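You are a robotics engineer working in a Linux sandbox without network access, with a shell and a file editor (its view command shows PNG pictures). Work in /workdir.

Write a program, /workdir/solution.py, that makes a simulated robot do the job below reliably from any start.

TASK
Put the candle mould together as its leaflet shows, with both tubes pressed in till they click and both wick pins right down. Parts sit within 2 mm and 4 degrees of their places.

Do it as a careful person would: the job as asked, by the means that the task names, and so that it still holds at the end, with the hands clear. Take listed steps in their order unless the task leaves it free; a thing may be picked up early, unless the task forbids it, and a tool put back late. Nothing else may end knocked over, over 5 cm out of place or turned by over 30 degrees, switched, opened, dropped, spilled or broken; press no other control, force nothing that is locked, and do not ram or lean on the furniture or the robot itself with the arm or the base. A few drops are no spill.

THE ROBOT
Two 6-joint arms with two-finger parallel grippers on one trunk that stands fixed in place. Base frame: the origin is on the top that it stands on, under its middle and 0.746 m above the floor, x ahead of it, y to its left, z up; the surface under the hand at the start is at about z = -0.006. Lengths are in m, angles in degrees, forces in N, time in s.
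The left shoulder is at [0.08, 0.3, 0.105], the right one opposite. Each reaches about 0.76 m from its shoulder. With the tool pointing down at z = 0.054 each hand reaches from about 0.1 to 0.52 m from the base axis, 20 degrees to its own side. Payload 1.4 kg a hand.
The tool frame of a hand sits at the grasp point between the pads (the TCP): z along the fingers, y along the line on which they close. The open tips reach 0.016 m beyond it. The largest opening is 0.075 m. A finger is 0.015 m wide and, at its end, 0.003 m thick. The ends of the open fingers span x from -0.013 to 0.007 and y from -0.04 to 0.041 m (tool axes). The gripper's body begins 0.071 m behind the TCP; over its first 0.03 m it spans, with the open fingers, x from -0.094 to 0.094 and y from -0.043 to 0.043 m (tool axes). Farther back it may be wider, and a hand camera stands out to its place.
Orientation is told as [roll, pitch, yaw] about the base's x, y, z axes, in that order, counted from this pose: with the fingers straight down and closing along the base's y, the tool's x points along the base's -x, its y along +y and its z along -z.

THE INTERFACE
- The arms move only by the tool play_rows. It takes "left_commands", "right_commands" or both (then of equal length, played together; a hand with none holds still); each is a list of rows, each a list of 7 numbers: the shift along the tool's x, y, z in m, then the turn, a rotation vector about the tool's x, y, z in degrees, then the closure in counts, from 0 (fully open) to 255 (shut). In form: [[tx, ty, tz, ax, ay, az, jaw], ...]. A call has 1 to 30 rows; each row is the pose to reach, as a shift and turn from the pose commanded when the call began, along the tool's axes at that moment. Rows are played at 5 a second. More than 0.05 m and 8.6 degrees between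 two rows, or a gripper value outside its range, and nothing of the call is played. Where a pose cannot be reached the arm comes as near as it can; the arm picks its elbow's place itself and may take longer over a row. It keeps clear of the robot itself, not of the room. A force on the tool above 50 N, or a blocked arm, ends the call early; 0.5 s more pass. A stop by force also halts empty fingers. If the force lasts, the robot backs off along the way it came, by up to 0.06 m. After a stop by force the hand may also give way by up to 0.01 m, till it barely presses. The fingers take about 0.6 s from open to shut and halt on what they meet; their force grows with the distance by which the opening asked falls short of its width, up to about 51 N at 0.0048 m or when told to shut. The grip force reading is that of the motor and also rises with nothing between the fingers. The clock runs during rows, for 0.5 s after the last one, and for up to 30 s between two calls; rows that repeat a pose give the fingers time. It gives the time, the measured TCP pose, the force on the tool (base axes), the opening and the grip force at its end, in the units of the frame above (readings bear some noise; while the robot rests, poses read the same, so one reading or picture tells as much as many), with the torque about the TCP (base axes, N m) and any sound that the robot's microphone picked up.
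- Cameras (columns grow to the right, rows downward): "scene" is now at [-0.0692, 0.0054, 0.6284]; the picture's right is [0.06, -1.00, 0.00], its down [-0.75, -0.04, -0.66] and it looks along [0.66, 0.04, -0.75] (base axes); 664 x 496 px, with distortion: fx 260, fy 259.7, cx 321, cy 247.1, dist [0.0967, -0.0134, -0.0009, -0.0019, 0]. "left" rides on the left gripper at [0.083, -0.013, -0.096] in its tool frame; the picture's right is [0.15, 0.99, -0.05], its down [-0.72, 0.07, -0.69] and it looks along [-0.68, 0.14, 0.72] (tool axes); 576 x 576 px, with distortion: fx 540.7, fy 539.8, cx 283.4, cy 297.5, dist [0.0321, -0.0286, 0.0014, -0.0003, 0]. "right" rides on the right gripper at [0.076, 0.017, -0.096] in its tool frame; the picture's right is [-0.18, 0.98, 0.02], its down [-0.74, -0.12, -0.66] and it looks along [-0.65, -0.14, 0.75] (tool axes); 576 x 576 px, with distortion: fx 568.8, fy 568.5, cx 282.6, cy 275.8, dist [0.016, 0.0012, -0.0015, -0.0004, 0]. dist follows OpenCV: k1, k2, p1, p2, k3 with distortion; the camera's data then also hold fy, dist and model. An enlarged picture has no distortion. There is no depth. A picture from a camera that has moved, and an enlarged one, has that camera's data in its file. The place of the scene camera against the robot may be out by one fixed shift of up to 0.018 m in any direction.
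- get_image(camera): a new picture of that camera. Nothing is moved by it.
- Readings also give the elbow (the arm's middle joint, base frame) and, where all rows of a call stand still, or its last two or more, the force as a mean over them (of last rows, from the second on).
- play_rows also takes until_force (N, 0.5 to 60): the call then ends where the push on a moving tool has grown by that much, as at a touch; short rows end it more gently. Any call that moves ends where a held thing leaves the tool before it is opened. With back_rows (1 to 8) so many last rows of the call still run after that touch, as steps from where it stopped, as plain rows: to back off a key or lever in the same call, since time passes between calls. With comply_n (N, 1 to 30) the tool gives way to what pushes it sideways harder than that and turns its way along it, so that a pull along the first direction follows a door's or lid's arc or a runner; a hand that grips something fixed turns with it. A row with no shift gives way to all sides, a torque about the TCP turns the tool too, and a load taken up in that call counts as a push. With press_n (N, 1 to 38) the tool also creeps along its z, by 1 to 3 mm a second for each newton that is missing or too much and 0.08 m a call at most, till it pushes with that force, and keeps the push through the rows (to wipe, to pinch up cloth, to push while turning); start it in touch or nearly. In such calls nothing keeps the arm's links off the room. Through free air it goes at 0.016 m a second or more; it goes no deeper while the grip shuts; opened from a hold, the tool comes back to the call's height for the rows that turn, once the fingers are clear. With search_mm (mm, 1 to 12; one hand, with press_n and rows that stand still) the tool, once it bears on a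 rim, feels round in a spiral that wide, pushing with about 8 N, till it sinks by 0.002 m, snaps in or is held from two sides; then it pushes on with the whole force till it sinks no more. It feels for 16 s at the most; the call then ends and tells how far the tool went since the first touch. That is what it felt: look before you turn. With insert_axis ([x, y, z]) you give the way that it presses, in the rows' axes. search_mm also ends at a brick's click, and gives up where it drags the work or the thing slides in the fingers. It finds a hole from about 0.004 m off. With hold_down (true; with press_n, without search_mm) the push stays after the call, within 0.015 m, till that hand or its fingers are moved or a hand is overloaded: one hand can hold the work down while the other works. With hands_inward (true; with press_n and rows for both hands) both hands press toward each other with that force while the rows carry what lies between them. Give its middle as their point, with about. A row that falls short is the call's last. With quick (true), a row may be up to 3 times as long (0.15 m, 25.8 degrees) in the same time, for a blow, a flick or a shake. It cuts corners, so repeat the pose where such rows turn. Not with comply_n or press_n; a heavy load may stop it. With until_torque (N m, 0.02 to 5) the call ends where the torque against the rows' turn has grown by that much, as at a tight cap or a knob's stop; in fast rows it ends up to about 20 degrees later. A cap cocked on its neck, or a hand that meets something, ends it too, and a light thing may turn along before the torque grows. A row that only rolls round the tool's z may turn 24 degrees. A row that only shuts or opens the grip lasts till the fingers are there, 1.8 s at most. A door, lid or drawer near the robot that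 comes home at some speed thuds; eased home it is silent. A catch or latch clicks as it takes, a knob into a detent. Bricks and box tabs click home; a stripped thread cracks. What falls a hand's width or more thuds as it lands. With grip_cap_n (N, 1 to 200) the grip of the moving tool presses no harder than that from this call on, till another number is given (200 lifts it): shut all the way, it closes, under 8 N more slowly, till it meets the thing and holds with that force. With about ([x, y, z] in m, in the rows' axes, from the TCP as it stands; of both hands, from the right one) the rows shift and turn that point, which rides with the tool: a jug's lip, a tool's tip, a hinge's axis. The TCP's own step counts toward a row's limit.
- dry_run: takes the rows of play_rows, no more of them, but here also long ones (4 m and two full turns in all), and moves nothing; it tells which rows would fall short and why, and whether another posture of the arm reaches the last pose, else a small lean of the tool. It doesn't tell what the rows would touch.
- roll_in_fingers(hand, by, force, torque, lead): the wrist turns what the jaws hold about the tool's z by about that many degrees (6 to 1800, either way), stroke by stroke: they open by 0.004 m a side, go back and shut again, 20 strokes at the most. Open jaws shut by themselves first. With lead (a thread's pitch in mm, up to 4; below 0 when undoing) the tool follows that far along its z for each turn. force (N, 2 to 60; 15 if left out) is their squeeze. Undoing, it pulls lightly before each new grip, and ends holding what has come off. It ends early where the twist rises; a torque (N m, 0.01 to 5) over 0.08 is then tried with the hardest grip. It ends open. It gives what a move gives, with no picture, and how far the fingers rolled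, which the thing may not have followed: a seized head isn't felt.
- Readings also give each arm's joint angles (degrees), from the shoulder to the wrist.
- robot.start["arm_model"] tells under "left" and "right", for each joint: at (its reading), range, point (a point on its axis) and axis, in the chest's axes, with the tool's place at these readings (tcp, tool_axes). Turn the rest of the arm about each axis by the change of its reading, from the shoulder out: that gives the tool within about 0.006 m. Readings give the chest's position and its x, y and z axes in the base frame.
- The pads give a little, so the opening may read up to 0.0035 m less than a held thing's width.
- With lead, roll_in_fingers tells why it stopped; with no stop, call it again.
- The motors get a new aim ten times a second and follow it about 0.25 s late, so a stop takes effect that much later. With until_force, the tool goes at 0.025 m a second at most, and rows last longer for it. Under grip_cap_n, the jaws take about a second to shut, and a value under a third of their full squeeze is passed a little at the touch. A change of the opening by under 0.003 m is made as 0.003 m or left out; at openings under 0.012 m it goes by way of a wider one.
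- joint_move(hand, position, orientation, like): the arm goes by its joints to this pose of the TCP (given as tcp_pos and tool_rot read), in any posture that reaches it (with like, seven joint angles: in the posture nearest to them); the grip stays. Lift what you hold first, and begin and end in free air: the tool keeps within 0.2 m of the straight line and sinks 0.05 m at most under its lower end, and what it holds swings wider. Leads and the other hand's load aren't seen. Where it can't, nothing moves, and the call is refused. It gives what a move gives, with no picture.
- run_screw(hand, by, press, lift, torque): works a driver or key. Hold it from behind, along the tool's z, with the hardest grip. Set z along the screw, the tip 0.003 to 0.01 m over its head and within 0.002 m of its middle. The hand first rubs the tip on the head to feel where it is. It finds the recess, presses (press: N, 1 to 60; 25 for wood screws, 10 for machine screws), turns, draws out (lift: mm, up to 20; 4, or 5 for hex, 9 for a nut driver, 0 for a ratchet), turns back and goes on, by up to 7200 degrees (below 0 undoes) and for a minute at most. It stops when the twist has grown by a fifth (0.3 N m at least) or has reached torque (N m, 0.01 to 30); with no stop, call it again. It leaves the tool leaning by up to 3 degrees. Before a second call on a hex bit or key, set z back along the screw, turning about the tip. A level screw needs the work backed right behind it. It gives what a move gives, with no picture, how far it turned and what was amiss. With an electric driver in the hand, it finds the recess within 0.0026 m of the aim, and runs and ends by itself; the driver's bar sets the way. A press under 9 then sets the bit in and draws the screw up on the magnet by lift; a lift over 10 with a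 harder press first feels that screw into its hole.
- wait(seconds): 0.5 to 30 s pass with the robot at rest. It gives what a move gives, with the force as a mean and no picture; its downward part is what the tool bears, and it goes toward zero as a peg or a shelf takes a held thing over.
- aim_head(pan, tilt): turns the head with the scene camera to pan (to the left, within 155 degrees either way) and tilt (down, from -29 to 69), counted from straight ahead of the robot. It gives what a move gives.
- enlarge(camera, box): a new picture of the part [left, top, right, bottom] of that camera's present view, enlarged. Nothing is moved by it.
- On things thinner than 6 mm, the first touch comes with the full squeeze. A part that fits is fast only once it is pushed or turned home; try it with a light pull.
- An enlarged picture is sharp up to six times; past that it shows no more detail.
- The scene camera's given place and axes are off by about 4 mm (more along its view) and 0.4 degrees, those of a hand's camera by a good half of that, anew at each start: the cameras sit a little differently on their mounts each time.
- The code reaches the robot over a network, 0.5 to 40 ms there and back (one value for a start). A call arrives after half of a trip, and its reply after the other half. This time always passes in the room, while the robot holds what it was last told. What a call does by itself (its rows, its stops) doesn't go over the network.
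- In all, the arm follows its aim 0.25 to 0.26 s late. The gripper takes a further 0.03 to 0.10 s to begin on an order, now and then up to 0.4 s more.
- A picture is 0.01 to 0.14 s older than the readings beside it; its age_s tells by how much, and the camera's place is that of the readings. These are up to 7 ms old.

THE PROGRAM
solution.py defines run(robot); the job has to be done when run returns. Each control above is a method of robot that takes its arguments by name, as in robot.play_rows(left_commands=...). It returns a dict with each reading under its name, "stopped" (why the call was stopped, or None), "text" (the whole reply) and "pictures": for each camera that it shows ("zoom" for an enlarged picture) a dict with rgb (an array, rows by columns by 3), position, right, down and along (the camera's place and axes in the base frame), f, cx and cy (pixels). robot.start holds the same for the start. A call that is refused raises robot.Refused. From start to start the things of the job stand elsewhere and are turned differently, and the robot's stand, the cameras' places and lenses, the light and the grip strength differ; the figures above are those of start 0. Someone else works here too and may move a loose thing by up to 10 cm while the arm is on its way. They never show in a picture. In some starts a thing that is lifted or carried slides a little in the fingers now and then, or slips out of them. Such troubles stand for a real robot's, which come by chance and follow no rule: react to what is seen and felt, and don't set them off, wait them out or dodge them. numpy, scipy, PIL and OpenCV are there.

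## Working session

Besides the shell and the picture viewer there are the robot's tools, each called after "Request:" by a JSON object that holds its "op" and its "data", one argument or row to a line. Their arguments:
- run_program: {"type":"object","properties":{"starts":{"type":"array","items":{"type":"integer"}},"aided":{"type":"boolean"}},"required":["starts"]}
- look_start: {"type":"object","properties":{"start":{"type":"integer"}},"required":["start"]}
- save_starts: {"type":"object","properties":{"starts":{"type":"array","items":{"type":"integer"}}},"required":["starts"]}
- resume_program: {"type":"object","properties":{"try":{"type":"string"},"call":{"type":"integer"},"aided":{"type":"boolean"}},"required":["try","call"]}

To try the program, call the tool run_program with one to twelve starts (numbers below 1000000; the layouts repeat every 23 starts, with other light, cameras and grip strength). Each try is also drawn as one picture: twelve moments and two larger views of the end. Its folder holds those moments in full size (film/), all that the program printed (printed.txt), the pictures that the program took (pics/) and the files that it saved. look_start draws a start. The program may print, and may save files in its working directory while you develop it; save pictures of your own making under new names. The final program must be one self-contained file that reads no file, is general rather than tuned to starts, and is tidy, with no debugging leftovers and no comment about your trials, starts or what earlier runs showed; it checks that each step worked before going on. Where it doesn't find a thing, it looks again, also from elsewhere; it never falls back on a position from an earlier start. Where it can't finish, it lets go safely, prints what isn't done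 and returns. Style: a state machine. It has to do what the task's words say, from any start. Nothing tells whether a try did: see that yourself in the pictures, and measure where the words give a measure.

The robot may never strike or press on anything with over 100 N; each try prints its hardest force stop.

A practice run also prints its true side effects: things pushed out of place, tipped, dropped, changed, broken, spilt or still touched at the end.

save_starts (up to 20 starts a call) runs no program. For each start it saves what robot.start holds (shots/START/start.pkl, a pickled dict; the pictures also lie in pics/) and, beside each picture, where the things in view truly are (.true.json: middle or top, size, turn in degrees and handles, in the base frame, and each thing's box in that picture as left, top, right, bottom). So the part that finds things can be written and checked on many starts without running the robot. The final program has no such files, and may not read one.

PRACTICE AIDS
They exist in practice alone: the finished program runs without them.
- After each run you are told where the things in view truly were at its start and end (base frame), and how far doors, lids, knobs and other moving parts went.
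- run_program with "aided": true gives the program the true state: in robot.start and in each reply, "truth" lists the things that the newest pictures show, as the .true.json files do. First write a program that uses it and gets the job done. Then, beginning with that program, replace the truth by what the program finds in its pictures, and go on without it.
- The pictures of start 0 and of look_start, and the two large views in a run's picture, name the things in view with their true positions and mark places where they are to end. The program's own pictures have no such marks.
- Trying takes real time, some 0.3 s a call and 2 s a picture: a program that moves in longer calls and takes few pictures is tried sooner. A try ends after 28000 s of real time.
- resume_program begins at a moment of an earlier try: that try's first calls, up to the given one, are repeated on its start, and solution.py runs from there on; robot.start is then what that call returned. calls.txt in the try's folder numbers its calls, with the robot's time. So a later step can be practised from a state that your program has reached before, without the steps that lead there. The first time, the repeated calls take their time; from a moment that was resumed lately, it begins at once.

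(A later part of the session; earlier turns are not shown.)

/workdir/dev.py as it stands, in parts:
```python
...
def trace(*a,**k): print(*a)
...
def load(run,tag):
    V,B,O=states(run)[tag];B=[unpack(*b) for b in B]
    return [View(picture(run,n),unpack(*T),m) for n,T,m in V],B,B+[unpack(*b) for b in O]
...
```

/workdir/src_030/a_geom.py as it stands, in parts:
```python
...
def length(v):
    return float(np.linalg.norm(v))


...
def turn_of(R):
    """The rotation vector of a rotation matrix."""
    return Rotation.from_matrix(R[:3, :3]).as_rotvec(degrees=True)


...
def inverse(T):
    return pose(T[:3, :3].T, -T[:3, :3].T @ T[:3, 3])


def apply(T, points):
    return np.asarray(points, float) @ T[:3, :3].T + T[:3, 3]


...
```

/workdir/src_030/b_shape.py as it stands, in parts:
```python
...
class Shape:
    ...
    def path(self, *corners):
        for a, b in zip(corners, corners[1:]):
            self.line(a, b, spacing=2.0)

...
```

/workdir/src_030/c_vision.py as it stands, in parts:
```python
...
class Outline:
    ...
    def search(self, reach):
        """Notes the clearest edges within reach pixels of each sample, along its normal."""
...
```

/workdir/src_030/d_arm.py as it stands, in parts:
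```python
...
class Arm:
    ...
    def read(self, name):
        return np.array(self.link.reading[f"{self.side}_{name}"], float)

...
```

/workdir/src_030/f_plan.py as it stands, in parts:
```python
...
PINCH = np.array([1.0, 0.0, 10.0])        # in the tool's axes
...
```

View /workdir/v/b.jpg

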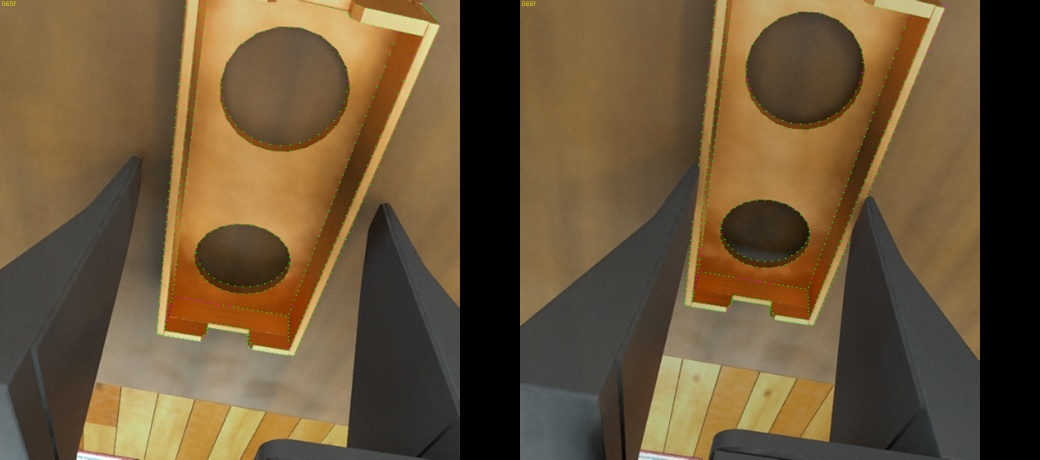

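```bash
cd /workdir && cat > inhand.py <<'EOF'
exec(open('dev.py').read().split('if __name__')[0])
import glob,re
def states(run):
    f=open(f'{run}/states.pkl','rb');S={}
    while True:
        try:r=pickle.load(f)
        except EOFError:return S
        S[r[0]]=r
for run in sorted(glob.glob('runs/0*')):
    r=int(run[5:8])
    if r not in map(int,sys.argv[1:]) or not os.path.exists(run+'/states.pkl'):continue
    S=states(run);st='';last=None;side='';out=[]
    for l in open(run+'/trace.txt'):
        w=l.split()
        if len(w)<4:continue
        if w[2]=='==':st=w[3]
        if w[2]=='chosen':last=None;side=w[4]
        if '!!' in l and 'held thing' in l:out.append('OUT');last=None
        m=re.search(r'<(\d+)>',l)
        if not m or st not in('grasp','lift','align'):continue
        if w[2]=='sight' and float(w[3])>0.55 and w[4]=='0' or w[2]=='track':
            _,views,bodies,_=S[int(m.group(1))];hands=[v[1][1] for v in views if v[1][0].startswith(side)]
            if not hands:continue
            b=bodies[-1];P=inverse(hands[0])@b[1]
            if last is not None and st!='grasp':
                d=apply(P@inverse(last),PINCH)-PINCH
                if length(d)>3.2:out.append('%s %s x%.1f z%.1f turn%.0f'%(b[0],st,d[0],d[2],turn_of(P@inverse(last))[1]))
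            last=P
    if out:print(run[5:],out)
EOF
python3 inhand.py 17 19 20 21 22 23 29 30; grep "confirm tube" runs/030_start320/trace.txt | awk '$5>0.6' | head -6 | cut -c1-70; grep "confirm tube" runs/020_start1/trace.txt | awk '$5>0.6' | head -8 | cut -c1-70
```

```text
017_start10 ['OUT']
017_start7 ['tube align x0.3 z3.2 turn-1']
019_start101 ['pan align x1.5 z10.3 turn-3']
019_start103 ['bridge lift x1.3 z4.5 turn-0']
019_start104 ['tube lift x2.6 z12.7 turn-0']
019_start105 ['bridge align x-0.1 z8.1 turn-1']
019_start112 ['pan align x0.1 z4.5 turn-2', 'bridge lift x7.3 z5.0 turn2', 'bridge align x-3.0 z4.7 turn-2']
020_start0 ['pan align x-0.2 z4.9 turn-3']
020_start1 ['OUT', 'OUT', 'OUT']
021_start0 ['tube lift x-7.6 z9.5 turn1', 'OUT']
021_start1 ['OUT']
022_start14 ['pan align x0.2 z4.0 turn-2']
022_start6 ['OUT']
023_start207 ['OUT', 'OUT', 'bridge lift x-0.6 z-3.6 turn-0', 'bridge align x0.7 z6.8 turn-0']
023_start223 ['pan align x0.5 z4.6 turn-1']
023_start228 ['pin align x-1.6 z2.8 turn-2']
023_start229 ['bridge lift x-0.2 z-4.1 turn-0']
029_start303 ['OUT']
029_start304 ['bridge align x0.9 z3.7 turn-1']
029_start307 ['OUT']
029_start311 ['pan align x0.0 z5.0 turn-2', 'pin align x2.7 z-3.0 turn-4', 'pin align x-2.2 z2.9 turn2']
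030_start313 ['pan lift x-0.0 z13.8 turn0', 'OUT']
030_start315 ['bridge align x-2.0 z2.5 turn-2']
030_start317 ['pan align x-0.0 z3.4 turn-2']
030_start319 ['OUT']
030_start320 ['OUT', 'OUT']
030_start323 ['OUT', 'pan align x-0.1 z4.7 turn-2', 'bridge align x-0.7 z4.1 turn-0']
   9   24 confirm tube 0.79 [366.22 374.57   0.  ] 0.01 [0.79 0.79] [0
  10   25 confirm tube 0.81 [206.11 280.07  -0.  ] 0.01 [0.81 0.81] [0
  47  187 confirm tube 0.80 [356.39 371.07   0.01] 0.01 [0.8 0.8] [0.8
  48  188 confirm tube 0.83 [199.02 278.23   0.02] 0.01 [0.83 0.83] [0
  69  252 confirm tube 0.84 [199.01 278.23   0.02] 0.01 [0.84 0.84] [0
  76  260 confirm tube 0.79 [359.54 365.96   0.  ] 0.00 [0.79 0.8 ] [0
   9   21 confirm tube 0.87 [335.64 246.53  -0.  ] 0.00 [0.87] [220] <
  10   21 confirm tube 0.86 [337.51 352.89  -0.  ] 0.00 [0.86] [222] <
  46  106 confirm tube 0.86 [331.66 244.53   0.04] 0.01 [0.86] [220] <
  47  107 confirm tube 0.85 [333.59 349.66   0.01] 0.01 [0.85] [221] <
  68  146 confirm tube 0.85 [333.58 349.67   0.01] 0.01 [0.85] [221] <
  75  152 confirm tube 0.86 [327.05 245.27   0.  ] 0.00 [0.86] [220] <
  99  191 confirm tube 0.86 [327.05 245.25   0.  ] 0.01 [0.86] [220] <
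 101  193 confirm tube 0.86 [334.08 350.22   0.  ] 0.00 [0.86] [222] <
```

```bash
cd /workdir && wc -l src/*.py && cat src/f_plan.py
```

```text
   106 src/a_geom.py
   137 src/b2_models.py
    84 src/b_shape.py
   406 src/c_vision.py
   311 src/d_arm.py
    31 src/dev_draw.py
    26 src/dev_drop.py
    43 src/dev_models.py
    13 src/dev_pluck.py
     9 src/dev_resume.py
    36 src/dev_trace.py
   264 src/dev_vision_old.py
   337 src/e_bench.py
   298 src/f_plan.py
   540 src/g_job.py
    36 src/kin0.py
  2677 total


# --------------------------------------------------------------------------
# Planning: grips, viewpoints and ways that keep clear of things
# --------------------------------------------------------------------------

# height: of the pinch on the part; width: between the pads; wide, loose: the opening to take it
# and to let it go; tilts: of the fingers; offsets: along the part; shy: how far the tips hold
# back; rolls: of the whole grip about the part's long axis; aside: from that axis to the pinch
Hold = collections.namedtuple("Hold", "height width wide loose tilts offsets shy rolls aside",
                              defaults=((0,), 0, (0,), 0))
PINCH = np.array([1.0, 0.0, 10.0])        # in the tool's axes
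TAKING = {"tube": Hold(65, 41.7, 66, 56, (0, 8, 16, 24, 32)),
          "pan": Hold(9.5, 56, 75, 70, (0, 8, 16, 24, -8, -16), (0, -20, 20)),
          "bridge": Hold(9.5, 16, 36, 27, (0, 8, 16, 24, -8, -16), (0, -20, 20)),
          "pin": Hold(111, 14.6, 34, 28, (26, 32, 38, 44, 50))}
# For a part that has fallen over: to raise it, or else to shift it to where it can be raised.
RAISING = {"tube": Hold(52, 41.7, 62, 54, (48, 54)),
           "bridge": Hold(12, 16, 34, 21, (0, 16, -16), (0, -20, 20), 1.5, (90, -90, 180)),
           "pin": Hold(111, 14.6, 32, 28, (56, 64, 72), shy=2.5)}
SHIFTING = {"tube": Hold(35, 41.7, 56, 54, (90, -90, 72, -72, 108, -108), (0, -20, 20)),
            "pin": Hold(80, 3.6, 20, 20, (90, -90, 72, -72, 108, -108), (0, -25), shy=2.5)}
# For a tube that stands where the open fingers have no room: by its rim, to shift it.
PLUCKING = {"tube": Hold(80.5, 3.2, 18, 16, (0, 8), aside=15.5)}
# For a part that sticks in its seat: the fingertips on a tube's collar, or shut on a pin's knob.
PUSHING = {"tube": Hold(82.5, 35.5, 50, 50, (0, 4, 8, 12)),
           "pin": Hold(130, 0, 0, 0, (0, 8, 16, 24))}
# How far over its seat a part first meets it.
MOUTH = {"tube": 12, "pan": 7, "bridge": 13, "pin": 100}
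ROUND = ("tube", "pin")
HEADROOM = 72.0                           # on the way, for whatever else lies on the table
TUBE_HEADROOM = 24.0                      # a tube, which could roll away if it fell, stays low

# grip: the tool's pose on the part; goal: the part's pose where it is to be let go
Plan = collections.namedtuple("Plan", "cost arm part hold grip goal")


def likenesses(kind, T):
    """The poses that look the same as this one."""
    return [T @ pose(turn(Z * spin)) for spin in range(0, 360, 15 if kind in ROUND else 180)]


def grips(part, hold):
    """The tool's poses on a part that a hold allows, with how far each is from the best one."""
    for offset, tilt, roll in itertools.product(hold.offsets, hold.tilts, hold.rolls):
        pinch = (Z * hold.height + Y * hold.aside) * part.size
        pinch += offset * (Z if part.kind in ROUND else X)
        yield (abs(abs(tilt) - hold.tilts[0]) / 25 + abs(offset) / 15,
               pose(turn(X * roll) @ aimed(0, tilt), pinch) @ pose(p=-PINCH - Z * hold.shy))


def cheapest(options):
    return min(options, key=lambda option: option[0], default=(np.inf, None))


class Planner:
    def __init__(self, bench):
        self.bench = bench
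        self.tried = []         # the tool poses that were chosen for the part in work

    def other(self, arm):
        return next(other for other in self.bench.arms if other is not arm)

    def obstacles(self, *ignored):
        bench = self.bench
        bodies = [MAST, *(arm.pedestal() for arm in bench.arms), *bench.parts, *bench.leaflets]
        return [body for body in bodies if body not in ignored]

    @staticmethod
    def clearance(bodies, obstacles):
        return min((body.gap(obstacle) for body in bodies for obstacle in obstacles), default=99)

    def hidden(self, points, bodies, eye=None):
        """The share of the points that these bodies hide, from the head if no eye is given."""
        eye = self.bench.head.T[:3, 3] if eye is None else eye
        return float(np.any([body.hides(points, eye) for body in bodies], axis=0).mean())

    def tries(self, T, within):
        return sum(max(apart(T, other)) < within for other in self.tried)

    # Ways

    @staticmethod
    def ways(arm, start, goal):
        """Ways between two postures, the lowest and most direct first."""
        yield [goal]
        ends = [arm.tool(start), arm.tool(goal)]
        top = max(T[2, 3] for T in ends)
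        for rise, draw in ((5, 0), (5, 60), (5, 120), (35, 0), (35, 60), (70, 0), (70, 60),
                           (110, 0), (110, 80), (160, 40), (160, 120)):
            over = [shifted(T, Z * (min(top + rise, 290) - T[2, 3])) for T in ends]
            drawn = [shifted(T, -arm.outward(T[:3, 3]) * min(draw, arm.radius(T) - 190))
                     for T in over]
            way = [arm.leaning(T) for T in [over[0], *drawn[:2 * bool(draw)], over[1]]]
            if all(q is not None for q in way):
                yield way + [goal]
        for shoulder, elbow in ((5, 8), (5, 22), (18, 5), (15, 30)):
            bend = np.array([0, shoulder, elbow, 0, 0, 0])
            yield [(q - bend).clip(*arm.limits.T) for q in (start, goal)] + [goal]

    def travel(self, arm, goal, margin=24.0):
        """Takes an arm to a posture on a way that keeps its headroom over the table and a margin
        from all things; less of either only as far as the way's ends call for it."""
        start, held = arm.joints(), arm.held
        obstacles = self.obstacles(held) + self.other(arm).bodies()
        in_hand = inverse(arm.tool()) @ held.T if held else None
        headroom = HEADROOM if held else 2 * HEADROOM
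        if held and held.kind == "tube":
            headroom, obstacles = TUBE_HEADROOM, obstacles + self.bench.boards
        margins, slopes = np.transpose([(headroom, 0.7)] + [(margin, 0.15)] * len(obstacles))

        def gaps(q):
            bodies = arm.bodies(q) + ([held.at(arm.tool(q) @ in_hand)] if held else [])
            return np.array([[body.height(), *map(body.gap, obstacles)] for body in bodies])

        ends = [(arm.tool(start), gaps(start)), (arm.tool(goal), np.maximum(gaps(goal), 4))]

        def lack(way, limit):
            worst = 0.0
            for a, b in zip([start] + way, way):
                shift, angle = apart(arm.tool(a), arm.tool(b))
                for q in np.linspace(a, b, int(max(shift, 2 * angle) / 15) + 2)[1:]:
                    near = [gap - 2 + slopes * apart(arm.tool(q), T)[0] for T, gap in ends]
                    wanted = np.min(near, axis=0).clip(max=margins)
                    worst = max(worst, ((wanted - gaps(q)) / np.maximum(wanted, 4)).max())
                    if worst >= limit:
                        return worst
            return worst

        best, least = None, 0.6
        for way in self.ways(arm, start, goal):
            lacking = lack(way, least)
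            if lacking < least:
                best, least = way, lacking - 0.05
            if least < 0.05:
                break
        if best is None:
            raise Setback(f"the {arm.side} arm has no clear way")
        trace("travel", arm.side, len(best), least, [e[1].min() for e in ends], goal)
        arm.fly(best)
        trace("      arrived", arm.joints() - goal, arm.lead(), arm.sag)

    def park(self, arm):
        if np.abs(arm.joints() - arm.parked()).max() > 8:
            self.travel(arm, arm.parked())

    # Viewpoints

    def tour(self, arm, count):
        """Postures as unlike each other as can be, from which a hand sees the kit."""
        middles = np.array([part.middle() for part in self.bench.parts])
        poses = [T for target in np.linspace(self.bench.foot.middle() + Z * 25, middles.mean(0), 3)
                 for T in arm.viewpoints(target, (270, 320, 380))]

        def shows_most(T):
            p = apply(inverse(T @ arm.mount), middles)
            return (np.abs(p[:, :2]).max(1) < 0.5 * p[:, 2]).mean() > 0.55

        poses = [T for T in poses if slant(T) > 138 and T[2, 3] > 135 and shows_most(T)]
        free = [q for q, room in map(arm.posture, poses)
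                if room > 5 and self.clearance(arm.bodies(q), self.obstacles()) > 55]
        chosen = [arm.parked()]
        for _ in free[:count]:
            chosen.append(max(free, key=lambda q: min(length((q - c) * (2, 2, 2, 1, 1, 1))
                                                      for c in chosen)))
        return sorted(chosen[1:], key=lambda q: q[5])

    def lookout(self, arm, points, busy):
        """A posture, if there is one, from which a hand sees these points from another side than
        the head does, and is out of the way of the busy bodies."""
        target, screens = points.mean(0), busy + self.obstacles()
        from_head = unit(flat(self.bench.head.T[:3, 3] - target))
        shown = np.vstack([points, self.bench.foot.balls()[0]])

        @functools.lru_cache(maxsize=None)
        def seeing(*eye):
            return (abs(unit(flat(eye - target)) @ from_head) + length(eye - target) / 300
                    + 3 * self.hidden(points, screens, eye))

        def viewing(T):
            return seeing(*(T @ arm.mount)[:3, 3].round()) - slant(T) / 150 + self.tries(T, 70)

        least, best = np.inf, None
        for T in sorted(arm.viewpoints(target, (220, 270, 330, 400)), key=viewing):
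            if viewing(T) >= least:
                break
            q, room = arm.posture(T)
            bodies = arm.bodies(q)
            if (room > 5 and bodies[0].height() > HEADROOM + 25
                    and self.clearance(bodies, busy) > 38
                    and self.clearance(bodies, self.obstacles()) > 28):
                cost = viewing(T) + 4 * self.hidden(shown, bodies)
                least, best = cheapest([(least, best), (cost, q)])
        return best

    def post(self, plan):
        """A lookout for the free hand on the place where a part meets its seat."""
        arm, part = plan.arm, plan.part
        mouth = MOUTH[part.kind] * part.size
        postures = [arm.leaning(shifted(plan.goal @ plan.grip, Z * rise))
                    for rise in (0, mouth + 20, 60)]
        busy = [body for q in postures if q is not None for body in arm.bodies(q, arm.WIDEST)]
        meeting = part.at(shifted(plan.goal, Z * mouth))
        points = np.vstack([body.balls()[0] for body in self.bench.foot.whole() + [meeting]])
        nearest = np.argsort(np.linalg.norm(points - meeting.T[:3, 3], axis=1))[:180:2]
        return self.lookout(self.other(arm), points[nearest], busy)

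    # Grips

    def cost(self, arm, part, at, grip, rise, opening):
        """How awkward it is to hold a part at a pose and this far over it."""
        T = at @ grip
        if (T[:3, 0] @ arm.outward(T[:3, 3]) > 0.5 or T[2, 2] > 0
                or abs(T[2, 1]) > (0.3 if part.kind in ROUND else 0.94)):
            return np.inf
        (low, room), (high, high_room) = arm.posture(T), arm.posture(shifted(T, Z * rise))
        room = min(room, high_room)
        if room < 1.5:
            return np.inf
        bodies = arm.bodies(low, opening)
        swept = bodies + arm.bodies(high, opening) + [arm.hand(shifted(T, Z * 45), opening)]
        gap = self.clearance(swept, self.obstacles(part))
        if gap < 1.5 or bodies[0].height() < 0:
            return np.inf
        wrist, points = (low - arm.home)[4:], part.at(at).balls()[0]
        over_boards = max(15 - self.clearance(bodies, self.bench.boards), 0)
        blinded = self.hidden(points, [arm.pedestal()], (T @ arm.mount)[:3, 3])
        return (6 / min(room, 14) + 10 / min(gap, 25) + wrist @ wrist / 100 ** 2 + 4 * abs(T[2, 1])
                + (over_boards / 12) ** 2 + self.hidden(points, bodies) + 25 * blinded)

    def seating(self, arm, part, grip, seat, sway=6):
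        """The least awkward way to bring a part that is held so to its seat: cost and pose. It
        should be able to hover upright there, even if it sways so far between the pads."""
        hover, options = MOUTH[part.kind] * part.size + 7, []
        if part.kind == "tube" and (slant(grip) < 145 or abs(inverse(grip)[1, 3]) > 10):
            return np.inf, None
        for T in likenesses(part.kind, seat):
            cost = self.cost(arm, part, T, grip, min(hover, 50), TAKING[part.kind].loose)
            over = shifted(T @ grip, Z * hover)
            for angle in (-sway, 0, sway) if cost < np.inf else ():
                cost += np.clip(1 - arm.posture(turned(over, over[:3, 1] * angle))[1] / 3, 0, 5)
            options.append((cost, T))
        return cheapest(options)

    def free_places(self, part):
        """Free places on the table from which a part can be taken well: costs and poses."""
        options = []
        for spot, yaw in itertools.product(self.bench.spots, range(0, 360, 30)):
            T = pose(turn(Z * yaw), spot)
            if part.kind != "pin":
                options.append((0, T))
            if part.kind in LYING:
                T, hold = T @ scaled(LYING[part.kind][0], part.size), RAISING[part.kind]
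                _, grip = cheapest(pair for pair in grips(part, hold) if (T @ pair[1])[2, 2] < -0.5)
                cost = min(self.cost(arm, part, T, grip, 10, hold.wide) for arm in self.bench.arms)
                options.append((20 + cost, T))
        obstacles = self.obstacles(part) + self.bench.boards
        gaps = [self.clearance([part.at(T)], obstacles) for _, T in options]
        return [(cost + 30 / min(gap, 40), T) for (cost, T), gap in zip(options, gaps)
                if cost < np.inf and gap > 12]

    def resting(self, arm, part, grip, places):
        """The least awkward of these places for a part that is held so. Where the hand can't get
        low enough, the part is left tipped by a share of the way, and settles by itself."""
        best, shares = (np.inf, None), {"bridge": (0, 0.27), "pin": (0, 0.3, 0.6)}
        for tipped, (cost, T) in itertools.product(shares.get(part.kind, (0,)), places):
            cost += 20 * tipped
            if cost < best[0]:
                if part.kind in ROUND and lies(part.at(T)):
                    T = T @ pose(turn(Z * -bearing(grip[:3, 2])))
                T = turned(T, swing((T @ grip)[:3, 2], -Z) * tipped)
                T = shifted(T, -Z * part.at(T).height())
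                opening = RAISING.get(part.kind, TAKING[part.kind]).loose
                best = cheapest([best, (cost + self.cost(arm, part, T, grip, 10, opening), T)])
        return best

    def plans(self, part, hold, placing):
        """For each arm, the best way to take a part and to place it as that function would.
        Ways that are like one that has been tried cost more."""
        for arm in self.bench.arms:
            best = Plan(np.inf, arm, part, hold, None, None)
            for penalty, grip in grips(part, hold):
                cost, grip = cheapest(
                    (penalty + self.cost(arm, part, part.T, spun @ grip, 10, hold.wide)
                     + self.tries(part.T @ spun @ grip, 25) ** 2, spun @ grip)
                    for spun in likenesses(part.kind, np.eye(4)))
                if cost < best.cost:
                    extra, goal = placing(arm, part, grip)
                    best = cheapest([best, Plan(cost + extra, arm, part, hold, grip, goal)])
            if best.cost < np.inf:
                yield best

    def removals(self, part):
        """Plans to bring a part to a better place on the table."""
        placing = functools.partial(self.resting, places=self.free_places(part))
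        for holds in (RAISING, SHIFTING) if lies(part) else (TAKING, PLUCKING):
            if part.kind in holds:
                yield from self.plans(part, holds[part.kind], placing)
```

```bash
cd /workdir && sed -n 1,420p src/g_job.py
```

```text
# --------------------------------------------------------------------------
# The job
# --------------------------------------------------------------------------

PAN_LEVEL = FOOT_TOP + COLLAR_TOP
BRIDGE_LEVEL = PAN_LEVEL + NOTCH - BRIDGE_UNDERSIDE
PIN_LEVEL = BRIDGE_LEVEL + BRIDGE_TOP - KNOB

# The leaflet's order: each kind of part, with its seats in the foot's axes.
LEAFLET = {"tube": [(-PITCH, 0, FOOT_TOP), (PITCH, 0, FOOT_TOP)],
           "pan": [(0, 0, PAN_LEVEL)],
           "bridge": [(0, 0, BRIDGE_LEVEL)],
           "pin": [(-PITCH, 0, PIN_LEVEL), (PITCH, 0, PIN_LEVEL)]}

# Of a part against its seat. aside: its largest level offset where it meets the seat;
# rise: its height over home; angle: its turn
Misfit = collections.namedtuple("Misfit", "aside rise angle")


class Job:
    """A state machine. Each state is a method that gives the next state.

    prepare, calibrate; then for each part survey, choose, approach, grasp, lift, carry, align,
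    enter, lower or slide, press, centre, release, inspect; at last finish. A setback leads
    through recover back to survey, a lost part to seek, and an awkward grip to set_down."""

    PATIENCE = 12           # setbacks in a row, with no part added

    def __init__(self, robot):
        self.link = Link(robot)
        self.arms = [Arm(self.link, side) for side in ("left", "right")]
        self.bench = Bench(self.link, self.arms)
        self.planner = Planner(self.bench)
        self.seated, self.clicked = {}, []
        self.arm = self.part = self.place = self.hold = self.grip = self.taken_at = None
        self.viewers, self.engaged = [], False
        self.setbacks = self.most_built = 0

    def run(self):
        after_setback = {self.prepare: self.prepare, self.calibrate: self.prepare,
                         self.survey: self.survey, self.seek: self.survey,
                         self.choose: self.survey, self.recover: self.survey}
        state = self.prepare
        while state:
            trace("==", state.__name__)
            try:
                state = state()
            except Setback as setback:
                print(f"Setback in {state.__name__}: {setback}")
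                trace("SETBACK", setback)
                self.setbacks += 1
                state = after_setback.get(state, self.recover)
            if self.setbacks > self.PATIENCE and state not in (self.finish, None):
                state = self.give_up

    # What is done

    def built(self):
        return {place: part for place, part in self.seated.items()
                if part in self.bench.foot.riders}

    def undone(self):
        """The empty seats, by kind, in the leaflet's order."""
        empty = {kind: [place for place in places if place not in self.built()]
                 for kind, places in LEAFLET.items()}
        return [(kind, places) for kind, places in empty.items() if places]

    # The part against its seat

    def seat(self, place):
        foot = self.bench.foot
        return pose(foot.T[:3, :3], foot.point(place))

    def home(self, part, place):
        """The pose in a seat that is most like the part's present one. A pin makes for the hole
        in the bridge until it is in, and then for the middle of its tube."""
        seat = self.seat(place)
        if part.kind == "pin":
            bridge = self.seated[LEAFLET["bridge"][0]]
            holes = bridge.point([(-PITCH, 0, BRIDGE_TOP), (PITCH, 0, BRIDGE_TOP)])
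            hole = min(holes, key=lambda p: length(p - seat[:3, 3]))
            seat[2, 3] = hole[2] - KNOB * part.size
            if part.T[2, 3] > hole[2] - 12:
                seat[:2, 3] = hole[:2]
        if part.kind in ROUND:
            return pose(turn(swing(part.T[:3, 2], Z)) @ part.T[:3, :3], seat[:3, 3])
        return min(likenesses(part.kind, seat), key=lambda T: apart(T, part.T)[1])

    def meeting(self, part, place):
        """The points of a part that matter most for going into its seat."""
        if part.kind not in ROUND:
            return np.array([-PITCH * X, PITCH * X])
        rise = part.T[2, 3] - self.home(part, place)[2, 3]
        return np.array([Z * max(MOUTH[part.kind] - rise / part.size, 0)])

    def offsets(self, part, place):
        points = self.meeting(part, place)
        return flat(part.point(points) - part.at(self.home(part, place)).point(points))

    def misfit(self, part=None, place=None):
        part, place = part or self.part, place or self.place
        home, aside = self.home(part, place), max(map(length, self.offsets(part, place)))
        return Misfit(aside, part.T[2, 3] - home[2, 3], apart(home, part.T)[1])

    def entered(self, part=None, place=None):
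        """Whether a part is past the mouth of its seat. A pin's point alone sticks in the hole."""
        aside, rise, angle = self.misfit(part, place)
        part = part or self.part
        depth = 1.3 if part.kind == "pin" and aside < 1.8 else 3
        return aside < 4 and angle < 9 and rise < MOUTH[part.kind] * part.size - depth

    def sits(self, part, place):
        aside, rise, angle = self.misfit(part, place)
        return aside < 1.8 and rise < (0.6 if part.kind == "pin" else 1.7) and angle < 3

    # Looking and feeling

    def measure(self, reach=0):
        """The part's misfit, from new pictures."""
        part = self.part
        if self.arm.held:
            self.check_grip()
        part.T = shifted(part.T, Z * max(-self.misfit().rise, 0))
        sunk_pin = part.kind == "pin" and part.T[2, 3] < 40
        trace("      expect", *self.misfit())
        for wide, twist in ((reach, 0.3 if sunk_pin else 4), (16, 12)):
            if self.bench.track(part, self.viewers, wide, twist):
                trace("   misfit", part.kind, self.offsets(part, self.place).mean(0)[:2], self.misfit().rise, turn_of(part.T @ inverse(self.home(part, self.place))), "F", self.arm.read("ft_force"))
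                return self.misfit()
        raise Setback(f"the {part.kind} isn't seen at the mould")

    def sight(self, part, leeway, reach, twist=4, swings=(0,)):
        """Corrects a part's pose by the working hand's own camera; gives how far it was off.
        The swings are turns between the pads, which it tries till one fits well."""
        view, start, tool = self.arm.view(), part.T, self.arm.tool()
        others = [body for body in self.bench.things() if body is not self.part]
        best, found = SEEN, None
        for angle in swings:
            part.T = turned(start, tool[:3, 1] * angle, apply(tool, PINCH))
            support = Fit([(view, part)], {part: leeway}, others).acquire(reach, twist, 0.03)
            trace("sight", support, angle, apart(part.T, start), views=[view], bodies=[part], others=others)
            if support > best:
                best, found = support + 0.05, part.T
            if support > SEEN + 0.12:
                break
        part.T = start if found is None else found
        if found is None:
            raise Setback(f"the {self.arm.side} hand doesn't see the {part.kind}")
        return length(apply((found - start) @ self.grip, PINCH))

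    def sight_held(self):
        self.check_grip()
        self.sight(self.part, (4, 5), 12, 8, (0, -14, 14, -28, 28))

    def gripping(self):
        width = self.hold.width * self.part.size
        return 0.75 * width - 2.4 < self.arm.opening() < width + 3

    def check_grip(self):
        if not self.gripping():
            raise Setback(f"the {self.part.kind} isn't between the fingers")

    # Moves that several states share

    def held_by(self):
        """The tool's pose on the part, as it really is."""
        return inverse(self.part.T) @ self.arm.tool()

    def over_seat(self, rise):
        """The tool's pose with the held part at a height over its seat."""
        T = shifted(self.home(self.part, self.place), Z * rise)
        return self.arm.tool(self.arm.reaching(T @ self.held_by(), T[:3, 3]))

    def steer(self, rise, nudges=3):
        """Moves the held part to a height over its seat."""
        arm, part, goal = self.arm, self.part, self.over_seat(rise)
        if np.greater(apart(goal, arm.tool()), (5, 2)).any() or not nudges:
            arm.glide(goal, stride=4)
        point = apply(inverse(arm.tool()), part.point(self.meeting(part, self.place).mean(0)))
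        weights = np.array([1, 1, 0.4, 0.7, 0.7, 0.2 if part.kind in ROUND else 0.9])
        for _ in range(nudges):
            if not arm.nudge(goal, point, weights):
                break

    def post_watcher(self):
        """Brings the free hand's camera to where it sees the part meet its seat."""
        home = self.home(self.part, self.place)
        post = self.planner.post(Plan(0, self.arm, self.part, self.hold, self.held_by(), home))
        self.viewers = [self.arm]
        trace("post", post)
        if post is not None:
            watcher = self.planner.other(self.arm)
            self.planner.tried.append(watcher.tool(post))
            self.planner.travel(watcher, post)
            self.viewers.append(watcher)

    def clear_of_part(self, tool):
        """How far the tool has to rise from this pose till the fingertips are over the part."""
        return max(self.part.corners()[:, 2].max() - apply(tool, PINCH)[2] + 8, -2)

    def let_go(self):
        arm = self.arm
        arm.ease_off()
        arm.open_to(max(self.hold.loose, arm.opening()))
        arm.glide(shifted(arm.tool(), Z * (self.clear_of_part(arm.tool()) + 20)))
        arm.open_to(arm.WIDEST if self.engaged else arm.opening())

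    def park(self):
        for arm in sorted(self.arms, key=lambda arm: arm is self.arm):
            self.planner.park(arm)
            if not arm.held and arm.jaw:
                arm.open_to(arm.WIDEST)

    # States

    def prepare(self):
        for arm in self.arms:
            arm.find_mount(self.link.start["pictures"][arm.side])
            if np.abs(arm.joints() - arm.home).max() < 20:
                raised = pose(aimed(0, 30), flat(arm.pivots[0]) + (240, 0, 240))
                arm.fly([arm.posture(raised)[0], arm.parked()])
        self.park()
        self.bench.first_look()
        self.bench.survey()
        return self.calibrate

    def calibrate(self):
        """Shows the bench to each hand's camera from several sides."""
        bench, sightings = self.bench, []
        for arm in self.arms:
            for q in self.planner.tour(arm, 4 + self.setbacks):
                with contextlib.suppress(Setback):
                    self.planner.travel(arm, q, margin=45)
                    view = arm.view()
                    fit = Fit([(view, part) for part in bench.parts], {view.carrier: (10, 3)},
                              bench.things())
                    if fit.acquire(55, 7, 0.07, 3) > SEEN:
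                        sightings.append((arm, arm.joints(), view))
                    trace("tour", np.array(list(fit.support.values())), sum(fit.count.values()), fit.drift(), views=[view], bodies=bench.parts, others=fit.others)
            self.planner.travel(arm, arm.parked(), margin=45)
            if sum(sighting[0] is arm for sighting in sightings) < 3:
                raise Setback(f"the {arm.side} hand doesn't see enough of the bench")
        bench.calibrate(sightings)
        return self.survey

    def survey(self):
        self.park()
        self.bench.survey()
        if self.arm and self.arm.held:
            return self.carry
        if not self.undone():
            return self.finish
        kind, _ = self.undone()[0]
        return self.choose if any(part.kind == kind for part in self.bench.loose()) else self.seek

    def seek(self):
        """Goes over the table with the hands' cameras for a part that the head doesn't see."""
        bench, (kind, _) = self.bench, self.undone()[0]
        middles = itertools.product(*(np.arange(a + 80, b, 165) for a, b in zip(*TABLE)))
        for middle in sorted(map(np.array, middles), key=lambda m: length(m - bench.foot.T[:2, 3])):
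            patch = np.array(list(itertools.product(*(middle[:, None] + (-50, 0, 50)), [20])))
            for arm in sorted(self.arms, key=lambda arm: -arm.radius(pose(p=patch.mean(0)))):
                post = self.planner.lookout(arm, patch, [])
                if post is None:
                    continue
                self.planner.park(self.planner.other(arm))
                self.planner.tried.append(arm.tool(post))
                self.planner.travel(arm, post)
                search = Search(arm.view(), bench.parts, middle - 95, middle + 95)
                if bench.find(kind, search, by_hand=True):
                    self.park()
                    return self.choose
                break
        self.setbacks += 3
        raise Setback(f"no {kind} is in sight")

    def choose(self):
        """Picks the next part, its seat, and the arm and grip for it."""
        planner, (kind, places) = self.planner, self.undone()[0]
        parts = [part for part in self.bench.loose() if part.kind == kind]
        parts = [part for part in parts if not lies(part)] or parts
        pairs = list(itertools.product(parts, places))
        stuck = [pair for pair in pairs if kind in PUSHING and self.entered(*pair)][:1]
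        hold = (RAISING if lies(parts[0]) else TAKING)[kind]
        if stuck and (kind == "tube" or 0.5 < self.misfit(*stuck[0]).rise < 10):
            hold = PUSHING[kind]

        def placing(place):
            if stuck:
                return lambda arm, part, grip: (0, self.home(part, place))
            return functools.partial(planner.seating, seat=self.seat(place))

        options = sorted(((plan, place) for part, place in stuck or pairs
                          for plan in planner.plans(part, hold, placing(place))),
                         key=lambda option: option[0].cost)
        awkward = not stuck and all(plan.cost > 12 for plan, _ in options)
        removals = [plan for part in parts if awkward for plan in planner.removals(part)]
        if removals and (not options or cheapest(removals).cost < options[0][0].cost):
            plan, self.place = cheapest(removals), places[0]
        elif options:
            watched = (option for option in options if planner.post(option[0]) is not None)
            plan, self.place = next(watched, options[0])
        else:
            self.setbacks += 2
            self.bench.doubt(parts[0])
            raise Setback(f"no {kind} can be taken")
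        _, self.arm, self.part, self.hold, self.grip, _ = plan
        self.engaged = bool(stuck)
        trace("chosen", kind + "!" * len(stuck) + "_" * any(plan is r for r in removals), self.arm.side, plan.cost, 180 - slant(self.grip), self.place, plan.grip[:3, 3])
        planner.tried.append(self.part.T @ self.grip)
        return self.approach

    def approach(self):
        tool = self.part.T @ self.grip
        over = shifted(tool, Z * (self.clear_of_part(tool) + 22))
        self.arm.open_to(self.hold.wide)
        self.planner.travel(self.arm, self.arm.reaching(over))
        return self.grasp

    def grasp(self):
        """Brings the fingers round the part, guided by the hand's camera, and shuts them."""
        arm, seen = self.arm, self.part.at(self.part.T)
        leeway = (4, 3 if lies(seen) else 1 if seen.kind == "pin" else (0.5, 0.5, 3))
        clear = self.clear_of_part(seen.T @ self.grip)
        try:
            self.sight(seen, leeway, 10)
        except Setback:
            self.bench.doubt(self.part)
            raise
        arm.glide(shifted(seen.T @ self.grip, Z * (clear + 6)))
        if self.sight(seen, leeway, 5) > 5:
            raise Setback(f"the {seen.kind} has moved")
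        arm.glide(seen.T @ self.grip, stride=6)
        for _ in range(6):
            self.sight(seen, leeway, 5)
            off = (seen.T @ self.grip - arm.tool())[:3, 3]
            trace("   off", off @ arm.tool()[:3, :3], turn_of(inverse(arm.tool()) @ seen.T @ self.grip))
            if length(off) < 1.8 and abs(off @ arm.tool()[:3, 1]) < 1:
                break
            if length(off) > 10:
                raise Setback(f"the {arm.side} hand doesn't get to the {seen.kind}")
            arm.nudge(seen.T @ self.grip, PINCH, np.array([1, 1, 1, 0.5, 0.5, 0.5]))
        arm.open_to(0)
        trace("   gripped", arm.opening(), self.hold.width * seen.size, arm.read("gripper_force"))
        self.check_grip()
        if not self.engaged:
            self.part.T, self.taken_at, arm.held = seen.T, seen.T, self.part
            return self.lift
        self.post_watcher()
        if self.hold in PUSHING.values():
            return self.press
        arm.held = self.part
        return self.slide

    def lift(self):
        arm, part = self.arm, self.part
        in_block = part.kind == "pin" and not lies(part)
        arm.glide(shifted(arm.tool(), part.T[:3, 2] * 52 if in_block else Z * 25))
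        self.sight_held()
        self.bench.glance()
        return self.carry

    def carry(self):
        arm, part = self.arm, self.part
        cost, goal = self.planner.seating(arm, part, self.held_by(), self.seat(self.place), 1)
        if cost == np.inf or self.place not in self.undone()[0][1]:
            return self.set_down
        over = shifted(goal, Z * (MOUTH[part.kind] * part.size + 20))
        self.planner.travel(arm, arm.reaching(over @ self.held_by(), over[:3, 3]))
        self.post_watcher()
        return self.align

    def align(self):
        hover = MOUTH[self.part.kind] * self.part.size + 3.5
        for attempt in range(12):
            aside, rise, _ = self.measure(0 if attempt else 12)
            _, angle = apart(self.over_seat(hover), self.arm.tool())
            if aside < 0.8 + 0.05 * attempt and angle < 1.2 and rise < hover + 3:
                return self.enter
            self.steer(hover)
        raise Setback(f"the {self.part.kind} doesn't come over its seat")

    def enter(self):
        """Lowers the part, without force, till it is past the mouth of its seat."""
        self.link.clicks = 0
        for depth in (7, 9):
            self.steer(MOUTH[self.part.kind] * self.part.size - depth, 0)
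            self.engaged = self.entered()
            self.measure(4)
            self.engaged = self.entered()
            if self.engaged:
                return self.slide if self.part.kind == "pin" else self.lower
        raise Setback(f"the {self.part.kind} doesn't enter its seat")

    def lower(self):
        """Lowers the part in the middle of the play that its seat leaves it."""
        tube = self.part.kind == "tube"
        low = 4 if tube else 0.3
        aside, rise, angle = self.misfit()
        for attempt in range(7):
            if rise < low + 2 and aside < 0.6 + 0.08 * attempt and angle < 1.5:
                break
            self.steer(low, 1)
            aside, rise, angle = self.measure(4)
        return self.press if tube else self.release

    def slide(self):
        """Pushes a pin down through the tight hole in the bridge, with just the force it needs."""
        force = 4
        for stroke in range(30):
            rise = (self.misfit() if stroke % 4 != 3 else self.measure(4)).rise - 7
            if rise < 0:
                return self.press
            self.arm.push(self.arm.reaching(self.over_seat(rise)), self.part.middle(), -Z * force)
            trace("   slide", force, self.arm.read("ft_force"), *self.misfit())
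            force = np.clip(force + 0.3 * (self.misfit().rise - rise), 1, 20)
        raise Setback("the pin doesn't slide down")
```

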